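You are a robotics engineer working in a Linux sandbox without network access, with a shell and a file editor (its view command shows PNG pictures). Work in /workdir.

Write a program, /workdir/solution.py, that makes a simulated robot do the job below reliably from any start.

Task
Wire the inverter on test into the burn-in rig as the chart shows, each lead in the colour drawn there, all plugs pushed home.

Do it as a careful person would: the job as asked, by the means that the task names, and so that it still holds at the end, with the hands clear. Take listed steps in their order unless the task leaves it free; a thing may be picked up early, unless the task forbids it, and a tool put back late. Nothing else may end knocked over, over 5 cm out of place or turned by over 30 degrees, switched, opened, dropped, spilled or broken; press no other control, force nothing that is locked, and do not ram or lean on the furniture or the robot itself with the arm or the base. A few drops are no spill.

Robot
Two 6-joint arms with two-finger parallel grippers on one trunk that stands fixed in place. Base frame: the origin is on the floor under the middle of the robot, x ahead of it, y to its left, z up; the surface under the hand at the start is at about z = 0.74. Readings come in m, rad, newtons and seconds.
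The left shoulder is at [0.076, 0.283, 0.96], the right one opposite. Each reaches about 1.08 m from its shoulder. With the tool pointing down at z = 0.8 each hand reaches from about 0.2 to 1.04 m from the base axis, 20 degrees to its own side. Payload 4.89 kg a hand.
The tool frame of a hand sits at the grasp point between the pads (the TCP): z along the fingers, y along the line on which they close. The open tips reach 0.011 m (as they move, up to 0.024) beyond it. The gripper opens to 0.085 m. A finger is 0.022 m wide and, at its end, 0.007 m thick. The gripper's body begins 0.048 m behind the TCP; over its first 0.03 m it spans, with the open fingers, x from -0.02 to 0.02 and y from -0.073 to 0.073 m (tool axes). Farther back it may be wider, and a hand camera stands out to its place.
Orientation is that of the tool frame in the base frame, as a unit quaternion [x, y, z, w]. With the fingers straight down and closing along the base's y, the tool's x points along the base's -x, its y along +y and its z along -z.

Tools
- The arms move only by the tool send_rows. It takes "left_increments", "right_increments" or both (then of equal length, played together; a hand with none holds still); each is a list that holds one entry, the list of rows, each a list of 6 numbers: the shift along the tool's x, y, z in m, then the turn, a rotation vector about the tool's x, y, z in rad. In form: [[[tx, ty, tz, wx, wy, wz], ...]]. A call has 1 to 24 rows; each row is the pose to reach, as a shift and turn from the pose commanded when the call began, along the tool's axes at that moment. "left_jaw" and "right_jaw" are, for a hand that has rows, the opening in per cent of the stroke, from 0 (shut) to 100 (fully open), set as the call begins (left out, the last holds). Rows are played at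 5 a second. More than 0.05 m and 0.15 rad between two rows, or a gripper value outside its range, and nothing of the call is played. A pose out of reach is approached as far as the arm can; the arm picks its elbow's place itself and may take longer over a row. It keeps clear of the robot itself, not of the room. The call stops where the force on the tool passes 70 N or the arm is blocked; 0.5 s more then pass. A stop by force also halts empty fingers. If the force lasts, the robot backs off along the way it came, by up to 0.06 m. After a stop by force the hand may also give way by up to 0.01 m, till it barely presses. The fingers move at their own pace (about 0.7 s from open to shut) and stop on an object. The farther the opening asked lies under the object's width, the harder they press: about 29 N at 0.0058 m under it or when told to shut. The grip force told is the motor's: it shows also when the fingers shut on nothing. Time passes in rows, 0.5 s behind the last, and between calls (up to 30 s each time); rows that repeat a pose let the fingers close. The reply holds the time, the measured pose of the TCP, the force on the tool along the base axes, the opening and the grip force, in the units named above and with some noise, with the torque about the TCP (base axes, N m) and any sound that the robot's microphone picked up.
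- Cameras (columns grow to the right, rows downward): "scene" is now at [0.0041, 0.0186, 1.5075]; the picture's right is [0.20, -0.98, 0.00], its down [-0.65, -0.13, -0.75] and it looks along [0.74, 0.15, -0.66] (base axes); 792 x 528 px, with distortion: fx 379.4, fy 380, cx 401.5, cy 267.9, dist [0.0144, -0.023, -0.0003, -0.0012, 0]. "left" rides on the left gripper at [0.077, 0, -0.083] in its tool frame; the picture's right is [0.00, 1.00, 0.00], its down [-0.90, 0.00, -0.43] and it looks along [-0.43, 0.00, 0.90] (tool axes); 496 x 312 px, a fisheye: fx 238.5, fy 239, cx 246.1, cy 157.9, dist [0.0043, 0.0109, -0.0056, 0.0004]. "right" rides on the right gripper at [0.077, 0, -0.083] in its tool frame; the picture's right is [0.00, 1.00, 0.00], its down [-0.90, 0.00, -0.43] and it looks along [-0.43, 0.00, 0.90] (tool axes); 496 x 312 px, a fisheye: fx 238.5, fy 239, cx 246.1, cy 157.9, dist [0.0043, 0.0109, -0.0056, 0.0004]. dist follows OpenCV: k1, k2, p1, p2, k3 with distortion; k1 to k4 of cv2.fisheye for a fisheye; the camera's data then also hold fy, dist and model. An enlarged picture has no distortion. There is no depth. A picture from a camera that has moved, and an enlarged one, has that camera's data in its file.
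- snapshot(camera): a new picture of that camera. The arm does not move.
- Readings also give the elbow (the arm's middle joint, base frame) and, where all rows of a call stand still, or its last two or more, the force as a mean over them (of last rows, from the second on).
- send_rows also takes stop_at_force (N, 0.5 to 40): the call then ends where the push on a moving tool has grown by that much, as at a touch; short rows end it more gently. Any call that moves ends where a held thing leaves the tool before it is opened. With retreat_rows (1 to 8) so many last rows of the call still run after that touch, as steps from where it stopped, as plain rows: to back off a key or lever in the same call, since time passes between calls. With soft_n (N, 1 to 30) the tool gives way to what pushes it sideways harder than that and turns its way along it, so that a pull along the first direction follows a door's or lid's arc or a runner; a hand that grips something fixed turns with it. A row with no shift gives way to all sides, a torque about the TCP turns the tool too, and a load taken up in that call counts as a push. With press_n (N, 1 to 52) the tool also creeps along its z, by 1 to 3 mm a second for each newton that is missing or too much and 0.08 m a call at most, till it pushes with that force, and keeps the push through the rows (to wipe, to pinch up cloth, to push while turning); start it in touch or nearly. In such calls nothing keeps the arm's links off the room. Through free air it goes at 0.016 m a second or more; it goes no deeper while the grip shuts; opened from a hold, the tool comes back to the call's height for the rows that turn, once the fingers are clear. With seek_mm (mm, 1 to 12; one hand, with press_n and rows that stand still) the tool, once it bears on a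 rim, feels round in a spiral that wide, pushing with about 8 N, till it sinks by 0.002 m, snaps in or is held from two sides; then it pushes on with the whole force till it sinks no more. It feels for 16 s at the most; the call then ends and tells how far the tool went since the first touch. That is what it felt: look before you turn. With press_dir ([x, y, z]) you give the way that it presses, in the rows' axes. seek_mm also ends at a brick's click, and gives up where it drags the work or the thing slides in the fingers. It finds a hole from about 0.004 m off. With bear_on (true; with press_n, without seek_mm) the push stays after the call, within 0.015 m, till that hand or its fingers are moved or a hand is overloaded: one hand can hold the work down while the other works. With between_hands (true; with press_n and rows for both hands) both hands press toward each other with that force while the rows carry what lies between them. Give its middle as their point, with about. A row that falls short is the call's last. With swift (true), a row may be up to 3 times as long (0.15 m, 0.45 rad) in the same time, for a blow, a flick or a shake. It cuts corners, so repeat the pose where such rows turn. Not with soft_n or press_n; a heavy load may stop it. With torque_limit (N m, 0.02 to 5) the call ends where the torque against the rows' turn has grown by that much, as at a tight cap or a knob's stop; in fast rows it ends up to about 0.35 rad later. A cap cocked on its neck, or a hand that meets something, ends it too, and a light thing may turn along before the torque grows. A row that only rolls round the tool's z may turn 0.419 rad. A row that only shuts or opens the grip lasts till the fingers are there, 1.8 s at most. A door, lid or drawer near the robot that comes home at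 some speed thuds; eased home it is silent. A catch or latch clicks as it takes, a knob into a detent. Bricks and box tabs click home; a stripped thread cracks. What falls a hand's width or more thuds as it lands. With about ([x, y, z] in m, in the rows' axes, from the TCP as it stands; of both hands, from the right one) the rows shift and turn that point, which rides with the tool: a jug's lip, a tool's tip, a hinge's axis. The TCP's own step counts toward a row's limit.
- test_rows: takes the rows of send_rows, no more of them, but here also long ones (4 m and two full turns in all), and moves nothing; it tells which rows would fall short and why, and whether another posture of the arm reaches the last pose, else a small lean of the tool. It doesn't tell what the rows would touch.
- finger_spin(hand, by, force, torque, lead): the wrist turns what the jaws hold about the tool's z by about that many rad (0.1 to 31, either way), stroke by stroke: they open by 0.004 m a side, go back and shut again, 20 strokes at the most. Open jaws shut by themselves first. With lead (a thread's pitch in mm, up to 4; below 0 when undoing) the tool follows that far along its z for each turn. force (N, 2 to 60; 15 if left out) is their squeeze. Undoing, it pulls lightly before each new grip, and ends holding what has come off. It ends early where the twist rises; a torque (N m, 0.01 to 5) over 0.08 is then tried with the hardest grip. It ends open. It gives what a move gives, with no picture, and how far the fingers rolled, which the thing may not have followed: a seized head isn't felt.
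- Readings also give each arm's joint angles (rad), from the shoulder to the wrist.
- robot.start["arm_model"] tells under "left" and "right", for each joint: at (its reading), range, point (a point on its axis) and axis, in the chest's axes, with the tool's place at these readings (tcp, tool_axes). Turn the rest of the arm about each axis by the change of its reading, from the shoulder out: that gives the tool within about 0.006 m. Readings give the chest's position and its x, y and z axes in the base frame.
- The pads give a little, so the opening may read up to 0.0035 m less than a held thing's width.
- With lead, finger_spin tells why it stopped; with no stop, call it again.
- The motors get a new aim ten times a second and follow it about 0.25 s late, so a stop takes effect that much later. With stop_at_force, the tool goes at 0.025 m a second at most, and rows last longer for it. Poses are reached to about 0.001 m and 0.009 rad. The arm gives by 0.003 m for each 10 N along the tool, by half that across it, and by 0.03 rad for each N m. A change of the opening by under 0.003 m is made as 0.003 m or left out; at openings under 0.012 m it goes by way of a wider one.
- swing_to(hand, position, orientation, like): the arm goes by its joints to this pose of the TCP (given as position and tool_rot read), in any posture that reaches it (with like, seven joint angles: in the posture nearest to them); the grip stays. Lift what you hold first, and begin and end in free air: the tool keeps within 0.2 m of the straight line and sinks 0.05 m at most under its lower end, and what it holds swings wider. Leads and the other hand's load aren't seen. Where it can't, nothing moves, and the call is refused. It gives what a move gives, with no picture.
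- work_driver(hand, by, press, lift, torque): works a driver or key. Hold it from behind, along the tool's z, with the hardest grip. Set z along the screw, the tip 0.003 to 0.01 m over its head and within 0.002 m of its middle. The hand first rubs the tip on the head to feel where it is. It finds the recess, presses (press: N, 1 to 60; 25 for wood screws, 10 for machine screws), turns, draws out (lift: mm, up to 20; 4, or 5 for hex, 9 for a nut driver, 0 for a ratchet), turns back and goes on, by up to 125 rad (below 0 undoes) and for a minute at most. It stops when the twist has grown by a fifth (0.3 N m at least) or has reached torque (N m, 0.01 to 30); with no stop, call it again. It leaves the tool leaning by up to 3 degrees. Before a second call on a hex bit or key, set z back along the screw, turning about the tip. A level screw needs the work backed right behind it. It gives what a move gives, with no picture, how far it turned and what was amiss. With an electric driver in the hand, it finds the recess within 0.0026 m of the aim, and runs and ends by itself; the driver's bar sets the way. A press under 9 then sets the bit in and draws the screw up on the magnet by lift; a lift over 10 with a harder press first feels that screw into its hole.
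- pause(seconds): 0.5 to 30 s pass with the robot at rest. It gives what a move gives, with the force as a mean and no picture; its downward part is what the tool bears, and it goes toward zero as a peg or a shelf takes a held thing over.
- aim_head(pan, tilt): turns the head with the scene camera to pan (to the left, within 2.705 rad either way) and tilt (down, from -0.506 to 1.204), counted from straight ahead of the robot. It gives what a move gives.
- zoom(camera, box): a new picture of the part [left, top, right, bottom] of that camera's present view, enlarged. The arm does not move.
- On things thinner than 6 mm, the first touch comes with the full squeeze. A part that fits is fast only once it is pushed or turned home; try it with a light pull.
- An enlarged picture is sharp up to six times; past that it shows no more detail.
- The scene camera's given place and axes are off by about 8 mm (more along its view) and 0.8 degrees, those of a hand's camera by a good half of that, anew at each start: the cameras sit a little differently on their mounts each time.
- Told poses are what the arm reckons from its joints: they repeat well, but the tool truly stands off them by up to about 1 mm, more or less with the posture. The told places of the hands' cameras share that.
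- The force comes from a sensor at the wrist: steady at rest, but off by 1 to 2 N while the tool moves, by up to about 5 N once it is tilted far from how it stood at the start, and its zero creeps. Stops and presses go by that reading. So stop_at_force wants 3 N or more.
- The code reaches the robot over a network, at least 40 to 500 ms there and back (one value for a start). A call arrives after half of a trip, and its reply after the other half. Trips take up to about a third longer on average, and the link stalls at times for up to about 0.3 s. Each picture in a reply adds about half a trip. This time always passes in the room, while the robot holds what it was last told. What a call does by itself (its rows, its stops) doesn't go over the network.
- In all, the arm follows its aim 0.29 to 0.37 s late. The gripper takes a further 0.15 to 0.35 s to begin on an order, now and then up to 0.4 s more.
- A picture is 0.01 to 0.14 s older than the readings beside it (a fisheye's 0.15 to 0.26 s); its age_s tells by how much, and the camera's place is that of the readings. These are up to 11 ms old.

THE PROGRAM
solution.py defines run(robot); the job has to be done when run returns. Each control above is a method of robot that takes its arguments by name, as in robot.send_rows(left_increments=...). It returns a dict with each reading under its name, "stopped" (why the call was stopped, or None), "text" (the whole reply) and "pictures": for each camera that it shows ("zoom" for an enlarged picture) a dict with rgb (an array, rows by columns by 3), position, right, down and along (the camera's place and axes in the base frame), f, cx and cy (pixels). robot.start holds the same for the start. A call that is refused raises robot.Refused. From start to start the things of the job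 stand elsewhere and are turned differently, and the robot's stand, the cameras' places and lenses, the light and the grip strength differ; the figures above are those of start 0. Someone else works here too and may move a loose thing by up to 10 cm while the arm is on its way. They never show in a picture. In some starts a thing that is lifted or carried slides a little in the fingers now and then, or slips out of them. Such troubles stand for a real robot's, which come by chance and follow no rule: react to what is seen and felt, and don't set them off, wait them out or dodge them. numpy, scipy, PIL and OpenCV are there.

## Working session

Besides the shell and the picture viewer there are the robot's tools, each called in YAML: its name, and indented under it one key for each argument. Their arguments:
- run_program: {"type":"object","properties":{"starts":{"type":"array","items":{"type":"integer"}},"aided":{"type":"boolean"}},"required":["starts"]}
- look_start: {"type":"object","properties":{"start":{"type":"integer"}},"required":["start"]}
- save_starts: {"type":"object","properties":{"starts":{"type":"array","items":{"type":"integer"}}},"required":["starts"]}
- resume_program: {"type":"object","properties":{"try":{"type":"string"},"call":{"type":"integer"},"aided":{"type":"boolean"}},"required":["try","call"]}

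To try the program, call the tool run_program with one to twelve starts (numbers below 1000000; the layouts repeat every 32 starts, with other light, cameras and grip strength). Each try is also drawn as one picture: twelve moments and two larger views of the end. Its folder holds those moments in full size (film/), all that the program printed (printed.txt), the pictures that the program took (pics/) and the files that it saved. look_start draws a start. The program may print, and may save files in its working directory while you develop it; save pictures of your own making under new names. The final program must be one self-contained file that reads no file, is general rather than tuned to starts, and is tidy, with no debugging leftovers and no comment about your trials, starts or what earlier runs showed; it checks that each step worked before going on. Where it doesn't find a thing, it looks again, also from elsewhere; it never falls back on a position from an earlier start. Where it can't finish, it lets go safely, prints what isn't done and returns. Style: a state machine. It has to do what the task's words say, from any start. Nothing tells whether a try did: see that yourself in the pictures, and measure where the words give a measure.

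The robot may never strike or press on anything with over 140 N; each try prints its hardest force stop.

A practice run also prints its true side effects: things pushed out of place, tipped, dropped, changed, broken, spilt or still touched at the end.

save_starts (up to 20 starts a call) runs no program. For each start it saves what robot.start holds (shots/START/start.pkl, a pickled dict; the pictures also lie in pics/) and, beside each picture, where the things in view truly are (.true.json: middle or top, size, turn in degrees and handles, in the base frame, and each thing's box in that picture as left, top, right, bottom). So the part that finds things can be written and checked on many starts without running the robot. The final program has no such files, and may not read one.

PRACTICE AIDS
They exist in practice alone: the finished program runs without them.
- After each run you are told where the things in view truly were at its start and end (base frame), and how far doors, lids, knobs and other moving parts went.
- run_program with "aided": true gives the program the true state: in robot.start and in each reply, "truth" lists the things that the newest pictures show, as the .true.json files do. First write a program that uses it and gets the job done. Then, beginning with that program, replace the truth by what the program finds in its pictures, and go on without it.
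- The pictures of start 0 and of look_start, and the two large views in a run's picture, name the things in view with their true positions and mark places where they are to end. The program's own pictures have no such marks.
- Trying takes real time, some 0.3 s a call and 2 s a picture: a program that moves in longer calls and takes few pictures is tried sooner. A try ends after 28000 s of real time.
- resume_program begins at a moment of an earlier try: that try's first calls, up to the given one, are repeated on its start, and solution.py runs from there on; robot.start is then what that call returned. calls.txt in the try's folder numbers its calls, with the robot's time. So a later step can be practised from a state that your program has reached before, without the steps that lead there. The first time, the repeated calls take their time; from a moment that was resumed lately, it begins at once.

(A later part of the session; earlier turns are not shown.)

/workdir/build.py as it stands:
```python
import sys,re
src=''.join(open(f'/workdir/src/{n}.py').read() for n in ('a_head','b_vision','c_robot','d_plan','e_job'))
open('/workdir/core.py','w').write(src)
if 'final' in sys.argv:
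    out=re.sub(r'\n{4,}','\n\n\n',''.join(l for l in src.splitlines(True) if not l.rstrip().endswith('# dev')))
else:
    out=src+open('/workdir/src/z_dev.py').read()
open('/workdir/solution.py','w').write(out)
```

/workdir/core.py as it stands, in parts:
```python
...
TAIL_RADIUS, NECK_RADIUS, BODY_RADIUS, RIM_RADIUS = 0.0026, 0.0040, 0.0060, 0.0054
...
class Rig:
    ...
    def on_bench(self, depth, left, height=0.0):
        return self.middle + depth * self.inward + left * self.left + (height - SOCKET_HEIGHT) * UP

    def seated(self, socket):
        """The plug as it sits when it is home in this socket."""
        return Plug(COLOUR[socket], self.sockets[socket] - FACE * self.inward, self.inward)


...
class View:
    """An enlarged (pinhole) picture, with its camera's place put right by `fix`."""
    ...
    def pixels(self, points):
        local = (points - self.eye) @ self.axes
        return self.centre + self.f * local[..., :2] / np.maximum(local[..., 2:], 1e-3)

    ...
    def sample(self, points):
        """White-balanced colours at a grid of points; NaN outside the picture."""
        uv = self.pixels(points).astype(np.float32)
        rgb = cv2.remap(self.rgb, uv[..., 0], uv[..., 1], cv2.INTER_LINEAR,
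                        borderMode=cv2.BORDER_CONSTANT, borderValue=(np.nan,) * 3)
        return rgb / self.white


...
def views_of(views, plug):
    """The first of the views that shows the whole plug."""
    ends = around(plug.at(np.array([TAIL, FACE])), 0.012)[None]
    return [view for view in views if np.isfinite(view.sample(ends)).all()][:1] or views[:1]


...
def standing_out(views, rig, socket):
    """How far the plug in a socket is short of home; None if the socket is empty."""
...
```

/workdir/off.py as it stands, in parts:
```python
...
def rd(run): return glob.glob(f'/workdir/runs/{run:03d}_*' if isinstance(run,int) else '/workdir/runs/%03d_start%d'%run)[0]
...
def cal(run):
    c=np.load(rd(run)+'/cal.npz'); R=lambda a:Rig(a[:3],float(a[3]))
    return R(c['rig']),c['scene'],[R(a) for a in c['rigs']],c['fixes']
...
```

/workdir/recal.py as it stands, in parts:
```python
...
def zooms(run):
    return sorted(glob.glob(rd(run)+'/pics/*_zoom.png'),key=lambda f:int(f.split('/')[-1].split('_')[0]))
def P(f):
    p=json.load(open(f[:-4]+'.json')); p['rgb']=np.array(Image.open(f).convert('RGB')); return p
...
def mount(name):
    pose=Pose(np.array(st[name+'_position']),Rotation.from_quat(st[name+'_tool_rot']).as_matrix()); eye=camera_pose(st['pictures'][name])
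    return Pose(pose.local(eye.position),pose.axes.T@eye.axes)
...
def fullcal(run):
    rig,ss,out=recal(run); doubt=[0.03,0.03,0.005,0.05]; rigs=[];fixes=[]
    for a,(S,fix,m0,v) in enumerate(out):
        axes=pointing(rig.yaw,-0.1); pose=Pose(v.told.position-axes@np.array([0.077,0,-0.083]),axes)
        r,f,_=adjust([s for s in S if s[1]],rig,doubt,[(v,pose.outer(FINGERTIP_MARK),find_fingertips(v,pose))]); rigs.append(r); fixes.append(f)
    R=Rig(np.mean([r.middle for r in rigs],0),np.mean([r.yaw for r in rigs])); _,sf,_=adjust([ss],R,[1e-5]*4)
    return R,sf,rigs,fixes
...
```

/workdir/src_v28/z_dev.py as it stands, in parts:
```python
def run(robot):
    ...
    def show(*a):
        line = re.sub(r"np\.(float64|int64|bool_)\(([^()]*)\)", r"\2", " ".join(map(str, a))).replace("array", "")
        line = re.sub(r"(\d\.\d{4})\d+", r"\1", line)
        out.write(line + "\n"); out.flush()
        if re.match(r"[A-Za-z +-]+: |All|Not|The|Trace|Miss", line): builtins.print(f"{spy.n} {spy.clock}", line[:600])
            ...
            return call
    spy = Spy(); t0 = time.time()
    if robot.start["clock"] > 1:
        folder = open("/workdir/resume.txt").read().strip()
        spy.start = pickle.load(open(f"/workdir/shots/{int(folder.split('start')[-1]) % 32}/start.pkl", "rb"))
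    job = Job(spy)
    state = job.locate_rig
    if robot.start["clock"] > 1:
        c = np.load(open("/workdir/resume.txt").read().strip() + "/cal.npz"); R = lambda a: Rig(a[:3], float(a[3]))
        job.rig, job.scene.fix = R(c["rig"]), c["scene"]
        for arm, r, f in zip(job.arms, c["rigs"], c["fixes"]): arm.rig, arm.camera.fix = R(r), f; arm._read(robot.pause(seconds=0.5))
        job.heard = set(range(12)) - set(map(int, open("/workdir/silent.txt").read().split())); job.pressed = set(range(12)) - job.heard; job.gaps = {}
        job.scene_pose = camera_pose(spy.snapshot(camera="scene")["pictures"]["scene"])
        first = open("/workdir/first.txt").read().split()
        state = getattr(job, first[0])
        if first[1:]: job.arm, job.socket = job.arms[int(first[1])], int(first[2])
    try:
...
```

View /workdir/runs/029_start68/film.png

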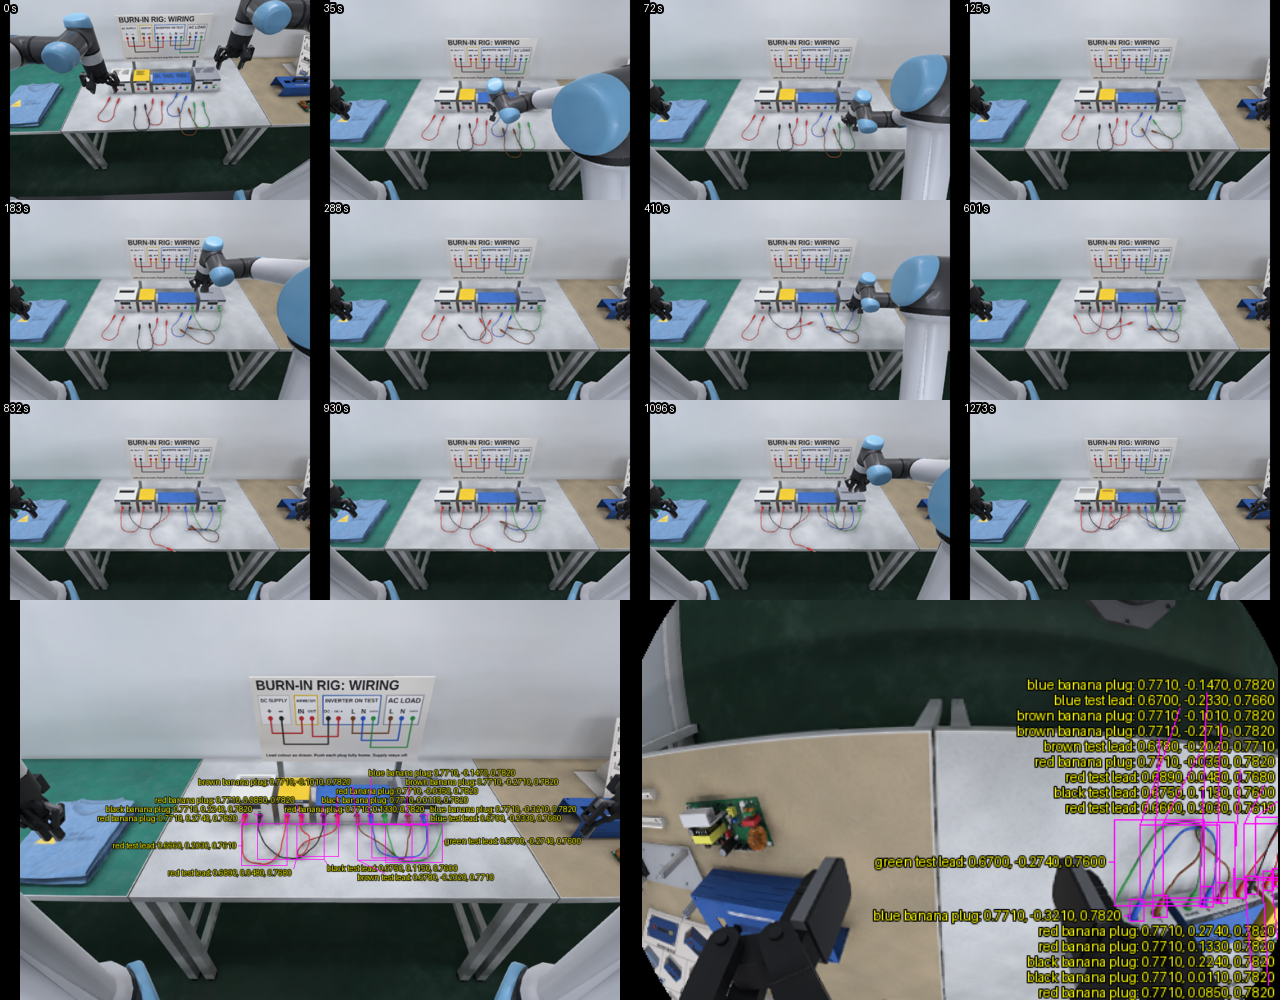

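```bash
cd /workdir && python build.py final && awk 'length>110' solution.py | wc -l; grep -n "# dev\|open(\|DEBUG\|np.load\|pickle" solution.py; python -c "import solution" && cp solution.py final_c.py && diff final_b.py final_c.py; md5sum solution.py
```

```text
0
28a29
> MATE = dict(CHART + [line[::-1] for line in CHART])
610a612,623
>     def trace(self, plug):
>         """The likeliest course of the cable from a plug's tail, in steps of 5 mm."""
>         paths, _, scores = self.follow(plug, CABLE_LENGTH)[-1]
>         return paths[scores.argmax()]
> 
>     def far_end(self, plug):
>         """The plug that would lie where the cable from this one ends or leaves the bench."""
>         cable = self.trace(plug)
>         cable = cable[np.minimum.accumulate(self.rig.depth(cable)) > 0.005 - BENCH_DEPTH]
>         axis = unit(cable[-1] - cable[-3])
>         return Plug(plug.colour, cable[-1] - TAIL * axis, axis)
> 
901,903c914
<     rig = plan.rig
<     paths, _, scores = plan.follow(plug, CABLE_LENGTH)[-1]
<     cable = paths[scores.argmax(), :30]
---
>     rig, cable = plan.rig, plan.trace(plug)[:30]
913a925,927
>     def brink(points, margin):
>         return np.maximum(margin - BENCH_DEPTH - rig.depth(points), 0)
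> 
920c934,935
<                 + 5 * np.linalg.norm(goals - socket, axis=1) + 20 * (rig.depth(goals) < 0.03 - BENCH_DEPTH))
---
>                 + 5 * np.linalg.norm(goals - socket, axis=1)
>                 + 25 * brink(goals, 0.06 + length) + 20 * (brink(goals, 0.03) > 0))
929c944
<                      + 2 * max(abs(wrapped(yaw - rig.yaw)) - 0.6, 0))
---
>                      + 2 * max(abs(wrapped(yaw - rig.yaw)) - 0.6, 0) + 100 * brink(laid, 0.05).max(1))
1134a1150,1152
>             known = [plug.middle for plug in self.loose]
>             known += [plan.flattened(self.rig.seated(i).at(along - gap)) for i, gap in self.gaps.items()
>                       if COLOUR[i] == colour for along in np.linspace(TAIL, FACE, 9)]
1136c1154
<                    if all(np.linalg.norm(plug.middle - known.middle) > 0.01 for known in self.loose)]
---
>                    if all(np.linalg.norm(plug.middle - point) > 0.01 for point in known)]
1184c1202
<             return self.give_up if self.unseated() or len(self.filled) < 12 else self.finish
---
>             return self.reel_in if self.unseated() or len(self.filled) < 12 else self.finish
1250,1252c1268,1282
<         if not self.find_again(plan):
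<             return self.survey
<         mate = next(sum(line) - self.socket for line in CHART if self.socket in line)
---
>         return self.draw(plan) if self.find_again(plan) else self.survey
> 
>     def reel_in(self):
>         """Draws in the cable of a plug that was not found, as when it hangs over the bench's edge."""
>         for socket in (MATE[i] for i in self.filled if MATE[i] not in self.filled):
>             if self.missing(COLOUR[socket]) and self.tries[socket] < PATIENCE:
>                 self.socket, self.plug = socket, self.plan.far_end(self.rig.seated(MATE[socket]))
>                 self.arm = self.nearest_arm([self.plug])
>                 self.tries[socket] += 1
>                 self.report("the plug is not to be seen, drawing its cable in")
>                 return self.draw(self.plan)
>         return self.give_up
> 
>     def draw(self, plan):
>         arm, rig, mate = self.arm, self.arm.rig, MATE[self.socket]
8b08fdb53920a3eff63b3a2811a9e072  solution.py
```

run_program:
  starts: [82,83,84,85,87,88,89,90,91,92,93,94]

```text
start 82: the program ran to its end; ended at 1371 s after 512 calls; force stops 0; side effects: none; picture: runs/030_start82/film.png
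truly, at the start (base frame, m): red test lead middle [0.616, 0.333, 0.743]; red banana plug middle [0.699, 0.412, 0.746], turned -63.0 degrees; red banana plug middle [0.729, 0.355, 0.746], turned -63.0 degrees; black test lead middle [0.575, 0.209, 0.742]; black banana plug middle [0.685, 0.242, 0.746], turned -89.0 degrees; black banana plug middle [0.686, 0.178, 0.746], turned -89.0 degrees; red test lead middle [0.64, 0.098, 0.743]; red banana plug middle [0.752, 0.125, 0.746], turned -93.0 degrees; red banana plug middle [0.749, 0.061, 0.746], turned -93.0 degrees; brown test lead middle [0.61, -0.105, 0.744]; brown banana plug middle [0.721, -0.063, 0.746], turned -82.0 degrees; brown banana plug middle [0.719, -0.133, 0.746], turned -87.0 degrees; blue test lead middle [0.692, -0.042, 0.743]; blue banana plug middle [0.798, 0.003, 0.746], turned -83.0 degrees; blue banana plug middle [0.805, -0.061, 0.746], turned -83.0 degrees; green test lead middle [0.59, -0.258, 0.743]
truly, at the end (base frame, m): red test lead middle [0.716, 0.305, 0.761]; red banana plug middle [0.821, 0.374, 0.782], turned -90.0 degrees; red banana plug middle [0.821, 0.233, 0.782], turned -90.0 degrees; black test lead middle [0.725, 0.218, 0.761]; black banana plug middle [0.821, 0.324, 0.782], turned -90.0 degrees; black banana plug middle [0.821, 0.111, 0.782], turned -90.0 degrees; red test lead middle [0.714, 0.123, 0.761]; red banana plug middle [0.821, 0.185, 0.782], turned -90.0 degrees; red banana plug middle [0.821, 0.065, 0.782], turned -90.0 degrees; brown test lead middle [0.721, -0.098, 0.76]; brown banana plug middle [0.821, -0.001, 0.782], turned -89.0 degrees; brown banana plug middle [0.821, -0.171, 0.782], turned -90.0 degrees; blue test lead middle [0.72, -0.123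, 0.762]; blue banana plug middle [0.821, -0.047, 0.782], turned -90.0 degrees; blue banana plug middle [0.821, -0.221, 0.782], turned -90.0 degrees; green test lead middle [0.72, -0.192, 0.762]
inverter L: no room to grip the plug, drawing it clear
inverter L: no room to grip the plug, drawing it clear
inverter DC+: the plug slipped out of the fingers
ammeter OUT: no room to grip the plug, drawing it clear
inverter N: no room to grip the plug, drawing it clear
load N: no room to grip the plug, drawing it clear
All six leads are in.

start 83: the program ran to its end; ended at 1328 s after 515 calls; force stops 0; side effects: none; picture: runs/030_start83/film.png
truly, at the start (base frame, m): red test lead middle [0.707, 0.336, 0.743]; red banana plug middle [0.821, 0.335, 0.746], turned -107.0 degrees; red banana plug middle [0.803, 0.274, 0.746], turned -107.0 degrees; black test lead middle [0.646, 0.149, 0.743]; black banana plug middle [0.748, 0.22, 0.746], turned -68.0 degrees; black banana plug middle [0.75, 0.154, 0.746], turned -66.0 degrees; red test lead middle [0.646, 0.075, 0.744]; red banana plug middle [0.758, 0.102, 0.746], turned -83.0 degrees; red banana plug middle [0.752, 0.071, 0.746], turned -82.0 degrees; brown test lead middle [0.73, -0.164, 0.743]; brown banana plug middle [0.844, -0.151, 0.746], turned -100.0 degrees; brown banana plug middle [0.833, -0.214, 0.746], turned -100.0 degrees; blue test lead middle [0.722, -0.016, 0.743]; blue banana plug middle [0.836, -0.004, 0.746], turned -97.0 degrees; blue banana plug middle [0.825, -0.067, 0.746], turned -101.0 degrees; green test lead middle [0.731, -0.282, 0.743]
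truly, at the end (base frame, m): red test lead middle [0.766, 0.254, 0.761]; red banana plug middle [0.871, 0.324, 0.782], turned -90.0 degrees; red banana plug middle [0.871, 0.183, 0.782], turned -90.0 degrees; black test lead middle [0.776, 0.167, 0.76]; black banana plug middle [0.871, 0.274, 0.782], turned -90.0 degrees; black banana plug middle [0.871, 0.061, 0.782], turned -90.0 degrees; red test lead middle [0.764, 0.075, 0.761]; red banana plug middle [0.871, 0.135, 0.782], turned -90.0 degrees; red banana plug middle [0.871, 0.015, 0.782], turned -90.0 degrees; brown test lead middle [0.769, -0.138, 0.76]; brown banana plug middle [0.871, -0.051, 0.782], turned -90.0 degrees; brown banana plug middle [0.871, -0.221, 0.782], turned -90.0 degrees; blue test lead middle [0.803, -0.202, 0.771]; blue banana plug middle [0.871, -0.097, 0.782], turned -90.0 degrees; blue banana plug middle [0.871, -0.271, 0.782], turned -90.0 degrees; green test lead middle [0.768, -0.233, 0.763]
inverter L: the plug is not quite home
inverter EARTH: no room to grip the plug, drawing it clear
load N: no room to grip the plug, drawing it clear
load N: no room to grip the plug, drawing it clear
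ammeter OUT: the plug is not quite home
ammeter IN: no room to grip the plug, drawing it clear
All six leads are in.

start 84: the program ran to its end; ended at 1155 s after 442 calls; force stops 0; side effects: none; picture: runs/030_start84/film.png
truly, at the start (base frame, m): red test lead middle [0.568, 0.227, 0.742]; red banana plug middle [0.681, 0.257, 0.746], turned -91.0 degrees; red banana plug middle [0.676, 0.19, 0.746], turned -92.0 degrees; black test lead middle [0.669, 0.171, 0.743]; black banana plug middle [0.783, 0.174, 0.746], turned -105.0 degrees; black banana plug middle [0.767, 0.112, 0.746], turned -105.0 degrees; red test lead middle [0.676, 0.002, 0.743]; red banana plug middle [0.79, 0.021, 0.746], turned -97.0 degrees; red banana plug middle [0.782, -0.043, 0.746], turned -97.0 degrees; brown test lead middle [0.622, -0.239, 0.743]; brown banana plug middle [0.735, -0.259, 0.746], turned -116.0 degrees; brown banana plug middle [0.706, -0.317, 0.746], turned -116.0 degrees; blue test lead middle [0.667, -0.105, 0.743]; blue banana plug middle [0.781, -0.098, 0.746], turned -103.0 degrees; blue banana plug middle [0.767, -0.16, 0.746], turned -103.0 degrees; green test lead middle [0.625, -0.472, 0.743]
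truly, at the end (base frame, m): red test lead middle [0.716, 0.154, 0.761]; red banana plug middle [0.821, 0.224, 0.782], turned -90.0 degrees; red banana plug middle [0.821, 0.083, 0.782], turned -90.0 degrees; black test lead middle [0.725, 0.07, 0.763]; black banana plug middle [0.821, 0.174, 0.782], turned -90.0 degrees; black banana plug middle [0.821, -0.039, 0.782], turned -90.0 degrees; red test lead middle [0.714, -0.026, 0.761]; red banana plug middle [0.821, 0.035, 0.782], turned -90.0 degrees; red banana plug middle [0.821, -0.085, 0.782], turned -90.0 degrees; brown test lead middle [0.719, -0.237, 0.76]; brown banana plug middle [0.821, -0.151, 0.782], turned -90.0 degrees; brown banana plug middle [0.821, -0.321, 0.782], turned -90.0 degrees; blue test lead middle [0.751, -0.299, 0.773]; blue banana plug middle [0.821, -0.197, 0.782], turned -90.0 degrees; blue banana plug middle [0.821, -0.371, 0.782], turned -86.0 degrees; green test lead middle [0.718, -0.333, 0.763]
load N: no room to grip the plug, drawing it clear
ammeter IN: no room to grip the plug, drawing it clear
All six leads are in.

start 85: the program ran to its end; ended at 1242 s after 449 calls; force stops 0; side effects: none; picture: runs/030_start85/film.png
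truly, at the start (base frame, m): red test lead middle [0.58, 0.232, 0.743]; red banana plug middle [0.685, 0.286, 0.746], turned -76.0 degrees; red banana plug middle [0.69, 0.226, 0.746], turned -78.0 degrees; black test lead middle [0.598, 0.14, 0.744]; black banana plug middle [0.712, 0.147, 0.746], turned -102.0 degrees; black banana plug middle [0.699, 0.087, 0.746], turned -103.0 degrees; red test lead middle [0.631, -0.01, 0.743]; red banana plug middle [0.735, 0.038, 0.746], turned -81.0 degrees; red banana plug middle [0.745, -0.025, 0.746], turned -81.0 degrees; brown test lead middle [0.518, -0.111, 0.742]; brown banana plug middle [0.632, -0.117, 0.746], turned -109.0 degrees; brown banana plug middle [0.611, -0.177, 0.746], turned -109.0 degrees; blue test lead middle [0.622, -0.218, 0.746]; blue banana plug middle [0.716, -0.155, 0.746], turned -71.0 degrees; blue banana plug middle [0.737, -0.216, 0.746], turned -71.0 degrees; green test lead middle [0.57, -0.378, 0.743]
truly, at the end (base frame, m): red test lead middle [0.666, 0.204, 0.761]; red banana plug middle [0.771, 0.274, 0.782], turned -90.0 degrees; red banana plug middle [0.771, 0.133, 0.782], turned -90.0 degrees; black test lead middle [0.675, 0.117, 0.762]; black banana plug middle [0.771, 0.224, 0.782], turned -90.0 degrees; black banana plug middle [0.771, 0.011, 0.782], turned -90.0 degrees; red test lead middle [0.665, 0.022, 0.76]; red banana plug middle [0.771, 0.085, 0.782], turned -90.0 degrees; red banana plug middle [0.771, -0.035, 0.782], turned -90.0 degrees; brown test lead middle [0.668, -0.185, 0.763]; brown banana plug middle [0.771, -0.101, 0.782], turned -90.0 degrees; brown banana plug middle [0.771, -0.271, 0.782], turned -90.0 degrees; blue test lead middle [0.669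, -0.231, 0.762]; blue banana plug middle [0.77, -0.147, 0.782], turned -90.0 degrees; blue banana plug middle [0.771, -0.321, 0.782], turned -90.0 degrees; green test lead middle [0.668, -0.283, 0.764]
load L: no room to grip the plug, drawing it clear
inverter EARTH: no room to grip the plug, drawing it clear
All six leads are in.

start 87: the program ran to its end; ended at 988 s after 403 calls; force stops 0; side effects: none; picture: runs/030_start87/film.png
truly, at the start (base frame, m): red test lead middle [0.609, 0.233, 0.743]; red banana plug middle [0.694, 0.31, 0.746], turned -65.0 degrees; red banana plug middle [0.722, 0.252, 0.746], turned -65.0 degrees; black test lead middle [0.595, 0.19, 0.745]; black banana plug middle [0.707, 0.167, 0.746], turned -113.0 degrees; black banana plug middle [0.68, 0.117, 0.746], turned -115.0 degrees; red test lead middle [0.61, 0.047, 0.743]; red banana plug middle [0.723, 0.067, 0.746], turned -97.0 degrees; red banana plug middle [0.716, 0.003, 0.746], turned -97.0 degrees; brown test lead middle [0.643, -0.254, 0.743]; brown banana plug middle [0.746, -0.203, 0.746], turned -80.0 degrees; brown banana plug middle [0.757, -0.266, 0.746], turned -80.0 degrees; blue test lead middle [0.637, -0.153, 0.743]; blue banana plug middle [0.727, -0.081, 0.746], turned -68.0 degrees; blue banana plug middle [0.751, -0.141, 0.746], turned -68.0 degrees; green test lead middle [0.622, -0.381, 0.743]
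truly, at the end (base frame, m): red test lead middle [0.715, 0.204, 0.761]; red banana plug middle [0.821, 0.274, 0.782], turned -90.0 degrees; red banana plug middle [0.821, 0.133, 0.782], turned -90.0 degrees; black test lead middle [0.724, 0.117, 0.764]; black banana plug middle [0.821, 0.224, 0.782], turned -90.0 degrees; black banana plug middle [0.821, 0.011, 0.782], turned -90.0 degrees; red test lead middle [0.715, 0.027, 0.761]; red banana plug middle [0.821, 0.085, 0.782], turned -90.0 degrees; red banana plug middle [0.821, -0.035, 0.782], turned -90.0 degrees; brown test lead middle [0.722, -0.202, 0.762]; brown banana plug middle [0.821, -0.101, 0.782], turned -89.0 degrees; brown banana plug middle [0.821, -0.271, 0.782], turned -90.0 degrees; blue test lead middle [0.72, -0.223, 0.762]; blue banana plug middle [0.821, -0.147, 0.782], turned -90.0 degrees; blue banana plug middle [0.821, -0.321, 0.782], turned -91.0 degrees; green test lead middle [0.718, -0.281, 0.763]
All six leads are in.

start 88: the program ran to its end; ended at 1569 s after 587 calls; force stops 0; side effects: none; picture: runs/030_start88/film.png
truly, at the start (base frame, m): red test lead middle [0.645, 0.204, 0.745]; red banana plug middle [0.732, 0.279, 0.746], turned -66.0 degrees; red banana plug middle [0.756, 0.223, 0.746], turned -63.0 degrees; black test lead middle [0.672, 0.145, 0.743]; black banana plug middle [0.784, 0.171, 0.746], turned -89.0 degrees; black banana plug middle [0.78, 0.107, 0.746], turned -94.0 degrees; red test lead middle [0.678, 0.027, 0.743]; red banana plug middle [0.792, 0.044, 0.746], turned -98.0 degrees; red banana plug middle [0.783, -0.019, 0.746], turned -98.0 degrees; brown test lead middle [0.697, -0.234, 0.744]; brown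 banana plug middle [0.803, -0.185, 0.746], turned -80.0 degrees; brown banana plug middle [0.809, -0.251, 0.746], turned -80.0 degrees; blue test lead middle [0.719, -0.104, 0.743]; blue banana plug middle [0.824, -0.059, 0.746], turned -83.0 degrees; blue banana plug middle [0.832, -0.123, 0.746], turned -83.0 degrees; green test lead middle [0.685, -0.322, 0.744]
truly, at the end (base frame, m): red test lead middle [0.766, 0.203, 0.761]; red banana plug middle [0.871, 0.274, 0.782], turned -90.0 degrees; red banana plug middle [0.871, 0.133, 0.782], turned -90.0 degrees; black test lead middle [0.775, 0.118, 0.761]; black banana plug middle [0.871, 0.224, 0.782], turned -90.0 degrees; black banana plug middle [0.871, 0.011, 0.782], turned -90.0 degrees; red test lead middle [0.764, 0.024, 0.761]; red banana plug middle [0.871, 0.085, 0.782], turned -90.0 degrees; red banana plug middle [0.871, -0.035, 0.782], turned -90.0 degrees; brown test lead middle [0.774, -0.199, 0.758]; brown banana plug middle [0.871, -0.101, 0.782], turned -90.0 degrees; brown banana plug middle [0.871, -0.271, 0.782], turned -90.0 degrees; blue test lead middle [0.771, -0.22, 0.762]; blue banana plug middle [0.871, -0.147, 0.782], turned -90.0 degrees; blue banana plug middle [0.871, -0.321, 0.782], turned -91.0 degrees; green test lead middle [0.768, -0.277, 0.76]
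inverter EARTH: no room to grip the plug, drawing it clear
inverter EARTH: the plug has turned in the fingers
inverter EARTH: the plug has turned in the fingers
inverter EARTH: the plug has turned in the fingers
inverter EARTH: the plug has turned in the fingers
inverter EARTH: the plug has turned in the fingers
inverter N: no room to grip the plug, drawing it clear
ammeter OUT: no room to grip the plug, drawing it clear
All six leads are in.

start 89: the program ran to its end; ended at 963 s after 403 calls; force stops 0; side effects: none; picture: runs/030_start89/film.png
truly, at the start (base frame, m): red test lead middle [0.591, 0.28, 0.743]; red banana plug middle [0.661, 0.371, 0.746], turned -54.0 degrees; red banana plug middle [0.699, 0.319, 0.746], turned -54.0 degrees; black test lead middle [0.555, 0.126, 0.741]; black banana plug middle [0.65, 0.192, 0.746], turned -72.0 degrees; black banana plug middle [0.671, 0.123, 0.746], turned -75.0 degrees; red test lead middle [0.658, 0.136, 0.743]; red banana plug middle [0.763, 0.183, 0.746], turned -82.0 degrees; red banana plug middle [0.772, 0.12, 0.746], turned -82.0 degrees; brown test lead middle [0.652, -0.137, 0.743]; brown banana plug middle [0.765, -0.117, 0.746], turned -96.0 degrees; brown banana plug middle [0.758, -0.181, 0.746], turned -96.0 degrees; blue test lead middle [0.636, 0.006, 0.743]; blue banana plug middle [0.75, 0.002, 0.746], turned -108.0 degrees; blue banana plug middle [0.73, -0.059, 0.746], turned -108.0 degrees; green test lead middle [0.675, -0.283, 0.743]
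truly, at the end (base frame, m): red test lead middle [0.716, 0.302, 0.761]; red banana plug middle [0.821, 0.374, 0.782], turned -90.0 degrees; red banana plug middle [0.821, 0.233, 0.782], turned -90.0 degrees; black test lead middle [0.723, 0.218, 0.767]; black banana plug middle [0.821, 0.324, 0.782], turned -90.0 degrees; black banana plug middle [0.821, 0.111, 0.782], turned -90.0 degrees; red test lead middle [0.715, 0.127, 0.761]; red banana plug middle [0.821, 0.185, 0.782], turned -90.0 degrees; red banana plug middle [0.821, 0.065, 0.782], turned -90.0 degrees; brown test lead middle [0.721, -0.099, 0.762]; brown banana plug middle [0.821, -0.001, 0.782], turned -90.0 degrees; brown banana plug middle [0.821, -0.171, 0.782], turned -90.0 degrees; blue test lead middle [0.72, -0.123, 0.763]; blue banana plug middle [0.821, -0.047, 0.782], turned -90.0 degrees; blue banana plug middle [0.821, -0.221, 0.782], turned -91.0 degrees; green test lead middle [0.719, -0.182, 0.763]
All six leads are in.

start 90: the program ran to its end; ended at 1109 s after 397 calls; force stops 0; side effects: none; picture: runs/030_start90/film.png
truly, at the start (base frame, m): red test lead middle [0.589, 0.199, 0.743]; red banana plug middle [0.675, 0.274, 0.746], turned -65.0 degrees; red banana plug middle [0.702, 0.216, 0.746], turned -65.0 degrees; black test lead middle [0.54, 0.044, 0.743]; black banana plug middle [0.63, 0.116, 0.746], turned -67.0 degrees; black banana plug middle [0.653, 0.057, 0.746], turned -66.0 degrees; red test lead middle [0.544, -0.032, 0.743]; red banana plug middle [0.659, -0.02, 0.746], turned -100.0 degrees; red banana plug middle [0.647, -0.083, 0.746], turned -101.0 degrees; brown test lead middle [0.594, -0.247, 0.743]; brown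 banana plug middle [0.71, -0.258, 0.746], turned -114.0 degrees; brown banana plug middle [0.683, -0.317, 0.746], turned -109.0 degrees; blue test lead middle [0.569, -0.213, 0.744]; blue banana plug middle [0.668, -0.152, 0.746], turned -75.0 degrees; blue banana plug middle [0.683, -0.214, 0.746], turned -75.0 degrees; green test lead middle [0.578, -0.387, 0.743]
truly, at the end (base frame, m): red test lead middle [0.666, 0.153, 0.761]; red banana plug middle [0.771, 0.224, 0.782], turned -90.0 degrees; red banana plug middle [0.771, 0.083, 0.782], turned -90.0 degrees; black test lead middle [0.676, 0.067, 0.76]; black banana plug middle [0.771, 0.174, 0.782], turned -90.0 degrees; black banana plug middle [0.771, -0.039, 0.782], turned -90.0 degrees; red test lead middle [0.664, -0.025, 0.761]; red banana plug middle [0.771, 0.035, 0.782], turned -90.0 degrees; red banana plug middle [0.771, -0.085, 0.782], turned -90.0 degrees; brown test lead middle [0.671, -0.25, 0.762]; brown banana plug middle [0.771, -0.151, 0.782], turned -90.0 degrees; brown banana plug middle [0.771, -0.321, 0.782], turned -90.0 degrees; blue test lead middle [0.67, -0.273, 0.763]; blue banana plug middle [0.771, -0.197, 0.782], turned -90.0 degrees; blue banana plug middle [0.771, -0.371, 0.782], turned -90.0 degrees; green test lead middle [0.668, -0.333, 0.766]
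All six leads are in.

start 91: the program ran to its end; ended at 1762 s after 576 calls; force stops 0; side effects: none; picture: runs/030_start91/film.png
truly, at the start (base frame, m): red test lead middle [0.613, 0.361, 0.743]; red banana plug middle [0.727, 0.374, 0.746], turned -100.0 degrees; red banana plug middle [0.717, 0.311, 0.746], turned -100.0 degrees; black test lead middle [0.566, 0.226, 0.743]; black banana plug middle [0.676, 0.258, 0.746], turned -90.0 degrees; black banana plug middle [0.676, 0.194, 0.746], turned -90.0 degrees; red test lead middle [0.601, 0.071, 0.743]; red banana plug middle [0.685, 0.15, 0.746], turned -63.0 degrees; red banana plug middle [0.714, 0.093, 0.746], turned -63.0 degrees; brown test lead middle [0.583, -0.201, 0.743]; brown banana plug middle [0.663, -0.119, 0.746], turned -60.0 degrees; brown banana plug middle [0.694, -0.174, 0.746], turned -60.0 degrees; blue test lead middle [0.632, -0.029, 0.743]; blue banana plug middle [0.737, 0.017, 0.746], turned -83.0 degrees; blue banana plug middle [0.745, -0.047, 0.746], turned -83.0 degrees; green test lead middle [0.554, -0.274, 0.744]
truly, at the end (base frame, m): red test lead middle [0.666, 0.304, 0.761]; red banana plug middle [0.771, 0.374, 0.782], turned -90.0 degrees; red banana plug middle [0.771, 0.233, 0.782], turned -90.0 degrees; black test lead middle [0.674, 0.218, 0.763]; black banana plug middle [0.771, 0.324, 0.782], turned -90.0 degrees; black banana plug middle [0.771, 0.111, 0.782], turned -90.0 degrees; red test lead middle [0.664, 0.124, 0.761]; red banana plug middle [0.771, 0.185, 0.782], turned -90.0 degrees; red banana plug middle [0.771, 0.065, 0.782], turned -90.0 degrees; brown test lead middle [0.67, -0.091, 0.758]; brown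 banana plug middle [0.77, -0.001, 0.782], turned -90.0 degrees; brown banana plug middle [0.771, -0.171, 0.782], turned -90.0 degrees; blue test lead middle [0.669, -0.13, 0.764]; blue banana plug middle [0.771, -0.047, 0.782], turned -90.0 degrees; blue banana plug middle [0.771, -0.221, 0.782], turned -90.0 degrees; green test lead middle [0.669, -0.183, 0.762]
inverter DC-: no room to grip the plug, drawing it clear
inverter N: no room to grip the plug, drawing it clear
inverter N: no room to grip the plug, drawing it clear
inverter N: no room to grip the plug, drawing it clear
inverter N: the fingers came down on something
inverter N: no room to grip the plug, drawing it clear
inverter N: no room to grip the plug, drawing it clear
inverter N: no room to grip the plug, drawing it clear
inverter N: no room to grip the plug, drawing it clear
inverter N: no room to grip the plug, drawing it clear
ammeter IN: no room to grip the plug, drawing it clear
All six leads are in.

start 92: the program ran to its end; ended at 1128 s after 444 calls; force stops 0; side effects: none; picture: runs/030_start92/film.png
truly, at the start (base frame, m): red test lead middle [0.592, 0.409, 0.743]; red banana plug middle [0.706, 0.418, 0.746], turned -102.0 degrees; red banana plug middle [0.693, 0.355, 0.746], turned -102.0 degrees; black test lead middle [0.668, 0.292, 0.743]; black banana plug middle [0.779, 0.266, 0.746], turned -119.0 degrees; black banana plug middle [0.748, 0.211, 0.746], turned -119.0 degrees; red test lead middle [0.585, 0.086, 0.742]; red banana plug middle [0.694, 0.123, 0.746], turned -88.0 degrees; red banana plug middle [0.696, 0.059, 0.746], turned -88.0 degrees; brown test lead middle [0.641, -0.126, 0.744]; brown banana plug middle [0.754, -0.101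, 0.746], turned -95.0 degrees; brown banana plug middle [0.747, -0.166, 0.746], turned -91.0 degrees; blue test lead middle [0.679, 0.007, 0.743]; blue banana plug middle [0.779, 0.064, 0.746], turned -76.0 degrees; blue banana plug middle [0.794, 0.002, 0.746], turned -76.0 degrees; green test lead middle [0.599, -0.191, 0.744]
truly, at the end (base frame, m): red test lead middle [0.716, 0.304, 0.761]; red banana plug middle [0.821, 0.374, 0.782], turned -90.0 degrees; red banana plug middle [0.821, 0.233, 0.782], turned -90.0 degrees; black test lead middle [0.724, 0.218, 0.763]; black banana plug middle [0.821, 0.324, 0.782], turned -90.0 degrees; black banana plug middle [0.821, 0.111, 0.782], turned -90.0 degrees; red test lead middle [0.714, 0.125, 0.761]; red banana plug middle [0.821, 0.185, 0.782], turned -90.0 degrees; red banana plug middle [0.821, 0.065, 0.782], turned -90.0 degrees; brown test lead middle [0.719, -0.087, 0.761]; brown banana plug middle [0.821, -0.001, 0.782], turned -90.0 degrees; brown banana plug middle [0.821, -0.171, 0.782], turned -90.0 degrees; blue test lead middle [0.719, -0.139, 0.763]; blue banana plug middle [0.821, -0.047, 0.782], turned -90.0 degrees; blue banana plug middle [0.821, -0.221, 0.782], turned -90.0 degrees; green test lead middle [0.72, -0.182, 0.76]
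load N: no room to grip the plug, drawing it clear
load N: no room to grip the plug, drawing it clear
All six leads are in.

start 93: the program ran to its end; ended at 1172 s after 456 calls; force stops 0; side effects: none; picture: runs/030_start93/film.png
truly, at the start (base frame, m): red test lead middle [0.689, 0.349, 0.743]; red banana plug middle [0.797, 0.389, 0.746], turned -86.0 degrees; red banana plug middle [0.801, 0.325, 0.746], turned -86.0 degrees; black test lead middle [0.641, 0.158, 0.744]; black banana plug middle [0.748, 0.207, 0.746], turned -79.0 degrees; black banana plug middle [0.752, 0.145, 0.746], turned -81.0 degrees; red test lead middle [0.687, 0.08, 0.743]; red banana plug middle [0.8, 0.093, 0.746], turned -105.0 degrees; red banana plug middle [0.79, 0.029, 0.746], turned -100.0 degrees; brown test lead middle [0.68, -0.139, 0.743]; brown banana plug middle [0.792, -0.118, 0.746], turned -96.0 degrees; brown banana plug middle [0.786, -0.182, 0.746], turned -96.0 degrees; blue test lead middle [0.682, -0.021, 0.743]; blue banana plug middle [0.797, -0.019, 0.746], turned -105.0 degrees; blue banana plug middle [0.78, -0.081, 0.746], turned -105.0 degrees; green test lead middle [0.685, -0.281, 0.743]
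truly, at the end (base frame, m): red test lead middle [0.766, 0.252, 0.761]; red banana plug middle [0.871, 0.324, 0.782], turned -90.0 degrees; red banana plug middle [0.871, 0.183, 0.782], turned -90.0 degrees; black test lead middle [0.774, 0.168, 0.764]; black banana plug middle [0.871, 0.274, 0.782], turned -90.0 degrees; black banana plug middle [0.871, 0.061, 0.782], turned -90.0 degrees; red test lead middle [0.764, 0.074, 0.761]; red banana plug middle [0.871, 0.135, 0.782], turned -90.0 degrees; red banana plug middle [0.871, 0.015, 0.782], turned -90.0 degrees; brown test lead middle [0.769, -0.136, 0.761]; brown banana plug middle [0.871, -0.051, 0.782], turned -90.0 degrees; brown banana plug middle [0.871, -0.221, 0.782], turned -90.0 degrees; blue test lead middle [0.806, -0.208, 0.773]; blue banana plug middle [0.871, -0.097, 0.782], turned -89.0 degrees; blue banana plug middle [0.871, -0.271, 0.782], turned -89.0 degrees; green test lead middle [0.769, -0.233, 0.763]
inverter DC-: no room to grip the plug, drawing it clear
load N: no room to grip the plug, drawing it clear
load N: no room to grip the plug, drawing it clear
All six leads are in.

start 94: the program ran to its end; ended at 1173 s after 425 calls; force stops 0; side effects: none; picture: runs/030_start94/film.png
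truly, at the start (base frame, m): red test lead middle [0.69, 0.286, 0.743]; red banana plug middle [0.793, 0.335, 0.746], turned -81.0 degrees; red banana plug middle [0.804, 0.272, 0.746], turned -81.0 degrees; black test lead middle [0.637, 0.234, 0.744]; black banana plug middle [0.749, 0.217, 0.746], turned -112.0 degrees; black banana plug middle [0.723, 0.158, 0.746], turned -118.0 degrees; red test lead middle [0.732, 0.061, 0.743]; red banana plug middle [0.838, 0.104, 0.746], turned -84.0 degrees; red banana plug middle [0.845, 0.04, 0.746], turned -84.0 degrees; brown test lead middle [0.681, -0.207, 0.743]; brown banana plug middle [0.773, -0.139, 0.746], turned -70.0 degrees; brown banana plug middle [0.795, -0.199, 0.746], turned -70.0 degrees; blue test lead middle [0.71, -0.073, 0.743]; blue banana plug middle [0.804, -0.008, 0.746], turned -71.0 degrees; blue banana plug middle [0.824, -0.068, 0.746], turned -71.0 degrees; green test lead middle [0.722, -0.384, 0.743]
truly, at the end (base frame, m): red test lead middle [0.766, 0.253, 0.761]; red banana plug middle [0.871, 0.324, 0.782], turned -90.0 degrees; red banana plug middle [0.871, 0.183, 0.782], turned -90.0 degrees; black test lead middle [0.774, 0.168, 0.763]; black banana plug middle [0.871, 0.274, 0.782], turned -90.0 degrees; black banana plug middle [0.871, 0.061, 0.782], turned -90.0 degrees; red test lead middle [0.765, 0.074, 0.761]; red banana plug middle [0.871, 0.135, 0.782], turned -90.0 degrees; red banana plug middle [0.871, 0.015, 0.782], turned -90.0 degrees; brown test lead middle [0.772, -0.145, 0.758]; brown banana plug middle [0.871, -0.051, 0.782], turned -90.0 degrees; brown banana plug middle [0.871, -0.221, 0.782], turned -90.0 degrees; blue test lead middle [0.77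, -0.172, 0.762]; blue banana plug middle [0.871, -0.097, 0.782], turned -90.0 degrees; blue banana plug middle [0.871, -0.271, 0.782], turned -90.0 degrees; green test lead middle [0.77, -0.24, 0.76]
inverter EARTH: the plug is not quite home
All six leads are in.
```

```bash
cd /workdir && cat > ev_end.py <<'EOF'
import sys
from recal import *
core.print=lambda *a:None
ims=[]
for d in sorted(glob.glob(f'/workdir/runs/{int(sys.argv[1]):03d}_*')):
    run=(int(sys.argv[1]),int(d.split('start')[-1])); R,sf,rigs,fixes=fullcal(run)
    views=[View(P(f),sf) for f in zooms(run)[-3:]]
    g=[standing_out(views,R,i) for i in range(12)]
    print(run[1],[None if x is None else round(1e3*float(x),1) for x in g])
    ys=np.arange(0.02,-0.37,-0.0005); xs=np.arange(0.06,-0.17,-0.0005)
    pts=R.on_bench(xs[:,None,None],ys[None,:,None],BODY_RADIUS)
    rgb=views[2].sample(pts); rgb=np.where(np.isnan(rgb),views[0].sample(pts),rgb)
    im=cv2.resize(np.clip(np.nan_to_num(rgb)*200,0,255).astype(np.uint8),None,fx=0.68,fy=0.68,interpolation=cv2.INTER_AREA)
    cv2.putText(im,str(run[1]),(3,300),0,0.7,(255,255,0),2); ims.append(im)
show(ims)
EOF
python ev_end.py 30
```

```text
82 [0.0, 0.1, 0.4, 1.0, 0.1, 0.4, 0.2, 0.6, 0.4, 0.6, 0.4, 0.6]
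83 [0.5, 0.3, 0.5, 0.5, 0.4, 0.8, 0.7, 0.4, 0.9, 0.3, 0.6, 0.5]
84 [0.3, 0.2, 0.9, 0.6, 0.1, 0.5, 0.8, 0.4, 1.2, 0.5, 1.0, 0.6]
85 [0.1, 0.1, 0.3, 0.5, 0.4, 0.2, 0.2, 0.9, 0.3, 0.2, 0.3, 0.2]
87 [0.6, 0.5, 1.1, 0.2, 0.1, 0.8, 0.6, 0.8, 0.7, 0.6, 0.4, 0.8]
88 [0.6, 0.3, 0.7, 1.3, 0.8, 0.9, 0.7, 1.0, 0.4, 0.7, 0.5, 0.5]
89 [0.3, 0.2, 0.2, 0.3, -0.2, 0.4, 0.2, 0.4, 0.1, 0.4, 0.5, 0.7]
90 [-0.0, 0.1, -0.1, -0.0, -0.8, -0.1, 0.3, 0.1, 0.1, -0.0, 0.2, 0.2]
91 [0.2, -0.1, 0.7, 0.6, 0.2, 0.5, 1.1, 0.1, 0.4, 0.3, 0.2, 0.3]
92 [0.4, 0.1, 0.5, 0.1, 0.5, 0.4, 0.1, 0.5, 0.7, 0.2, 0.1, 0.5]
93 [-0.0, -0.0, 0.7, 0.7, 0.4, 0.6, 0.5, 0.7, 0.8, 0.7, 1.4, 0.5]
94 [-0.0, -0.0, 0.4, 0.4, 0.2, 0.6, 0.8, 0.8, 0.6, 0.6, 0.5, 0.7]
```

View /workdir/v/a.png

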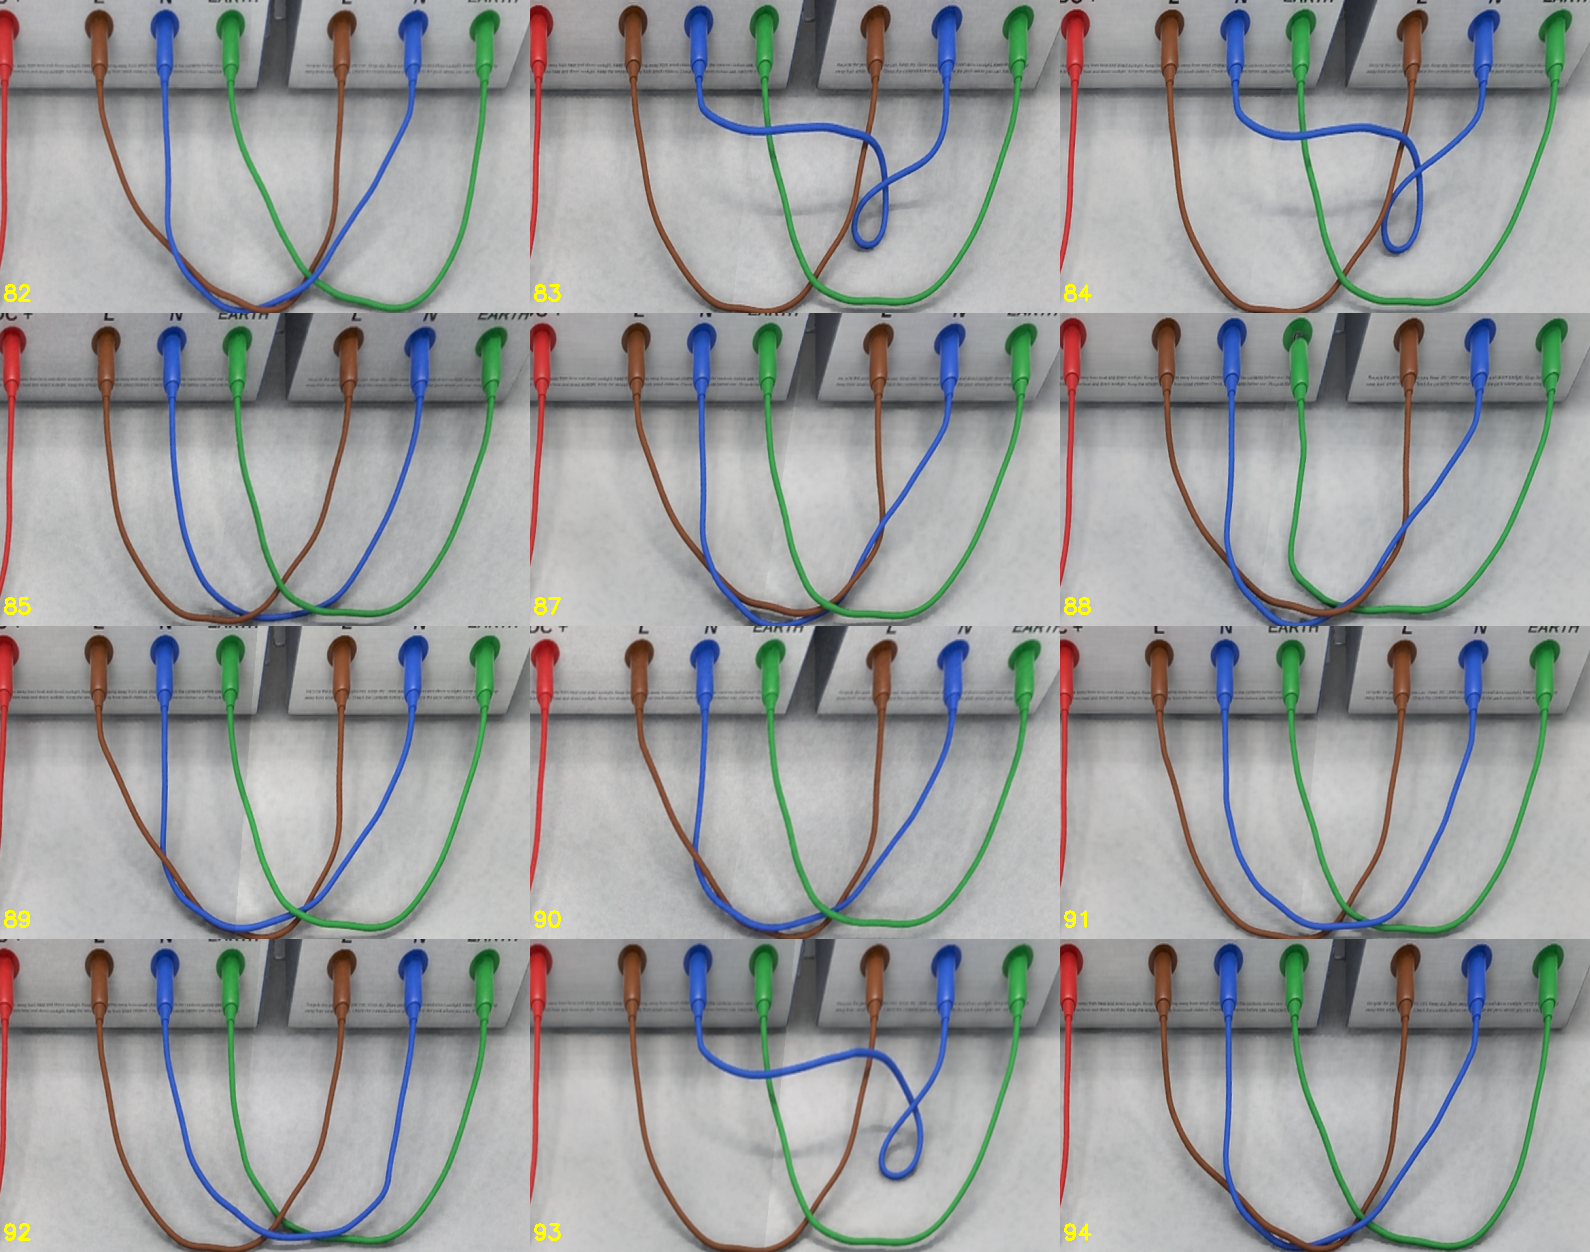

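```bash
cd /workdir && ls runs/030_start88/pics | grep png | tr '\n' ' ' && cat > t88.py <<'EOF'
from recal import *
run=(30,88); R,sf,rigs,fixes=fullcal(run)
np.savez(rd(run)+'/cal.npz',rig=[*R.middle,R.yaw],scene=sf,rigs=[[*r.middle,r.yaw] for r in rigs],fixes=fixes)
fs=zooms(run); ims=[]
sc=[f for f in fs[11:] if P(f)['position'][2]>1.4]
for k in range(0,len(sc),3):
    views=[View(P(f),sf) for f in sc[k:k+3]]; g=standing_out(views,R,8)
    v=views_of(views,R.seated(8))[0]; c=v.pixels(R.seated(8).middle).astype(int)
    im=cv2.resize(v.rgb[max(c[1]-35,0):c[1]+55,c[0]-25:c[0]+25].astype(np.uint8),None,fx=3,fy=3,interpolation=cv2.INTER_CUBIC)
    cv2.putText(im,sc[k].split('/')[-1][:3]+' '+str(None if g is None else round(1e3*g,1)),(3,14),0,0.55,(255,255,0),2); ims.append(im)
show(ims)
EOF
python t88.py
```

```text
000_left.png 000_right.png 000_scene.png 005_scene.png 006_zoom.png 010_zoom.png 013_zoom.png 017_zoom.png 020_zoom.png 025_zoom.png 031_zoom.png 034_zoom.png 038_zoom.png 041_zoom.png 046_zoom.png 048_zoom.png 050_zoom.png 051_zoom.png 055_zoom.png 058_zoom.png 066_zoom.png 086_zoom.png 087_zoom.png 088_zoom.png 092_zoom.png 095_zoom.png 103_zoom.png 123_zoom.png 124_zoom.png 125_zoom.png 128_zoom.png 132_zoom.png 139_zoom.png 159_zoom.png 160_zoom.png 161_zoom.png 164_zoom.png 167_zoom.png 174_zoom.png 195_zoom.png 196_zoom.png 197_zoom.png 200_zoom.png 203_zoom.png 210_zoom.png 230_zoom.png 231_zoom.png 232_zoom.png 235_zoom.png 238_zoom.png 245_zoom.png 265_zoom.png 266_zoom.png 267_zoom.png 270_zoom.png 273_zoom.png 279_zoom.png 295_zoom.png 296_zoom.png 297_zoom.png 300_zoom.png 303_zoom.png 313_zoom.png 314_zoom.png 315_zoom.png 318_zoom.png 321_zoom.png 329_zoom.png 337_zoom.png 338_zoom.png 339_zoom.png 342_zoom.png 345_zoom.png 353_zoom.png 361_zoom.png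 362_zoom.png 363_zoom.png 366_zoom.png 369_zoom.png 377_zoom.png 385_zoom.png 386_zoom.png 387_zoom.png 390_zoom.png 393_zoom.png 402_zoom.png 410_zoom.png 411_zoom.png 412_zoom.png 415_zoom.png 418_zoom.png 426_zoom.png 435_zoom.png 436_zoom.png 437_zoom.png 440_zoom.png 443_zoom.png 451_zoom.png 483_zoom.png 484_zoom.png 485_zoom.png 488_zoom.png 491_zoom.png 497_zoom.png 514_zoom.png 515_zoom.png 516_zoom.png 519_zoom.png 522_zoom.png 532_zoom.png 533_zoom.png 534_zoom.png 537_zoom.png 540_zoom.png 546_zoom.png 561_zoom.png 562_zoom.png 563_zoom.png 566_zoom.png 569_zoom.png 575_zoom.png 594_zoom.png 595_zoom.png 596_zoom.png 599_zoom.png 602_zoom.png 612_zoom.png 613_zoom.png 614_zoom.png 617_zoom.png 620_zoom.png 626_zoom.png 643_zoom.png 644_zoom.png 645_zoom.png    seated 8 -0.017 -0.0016
   seated 8 -0.0125 -0.001
   seated 8 -0.0125 -0.0017
   seated 8 -0.017 -0.0014
   seated 8 -0.017 0.0018
   seated 8 -0.017 -0.0014
```

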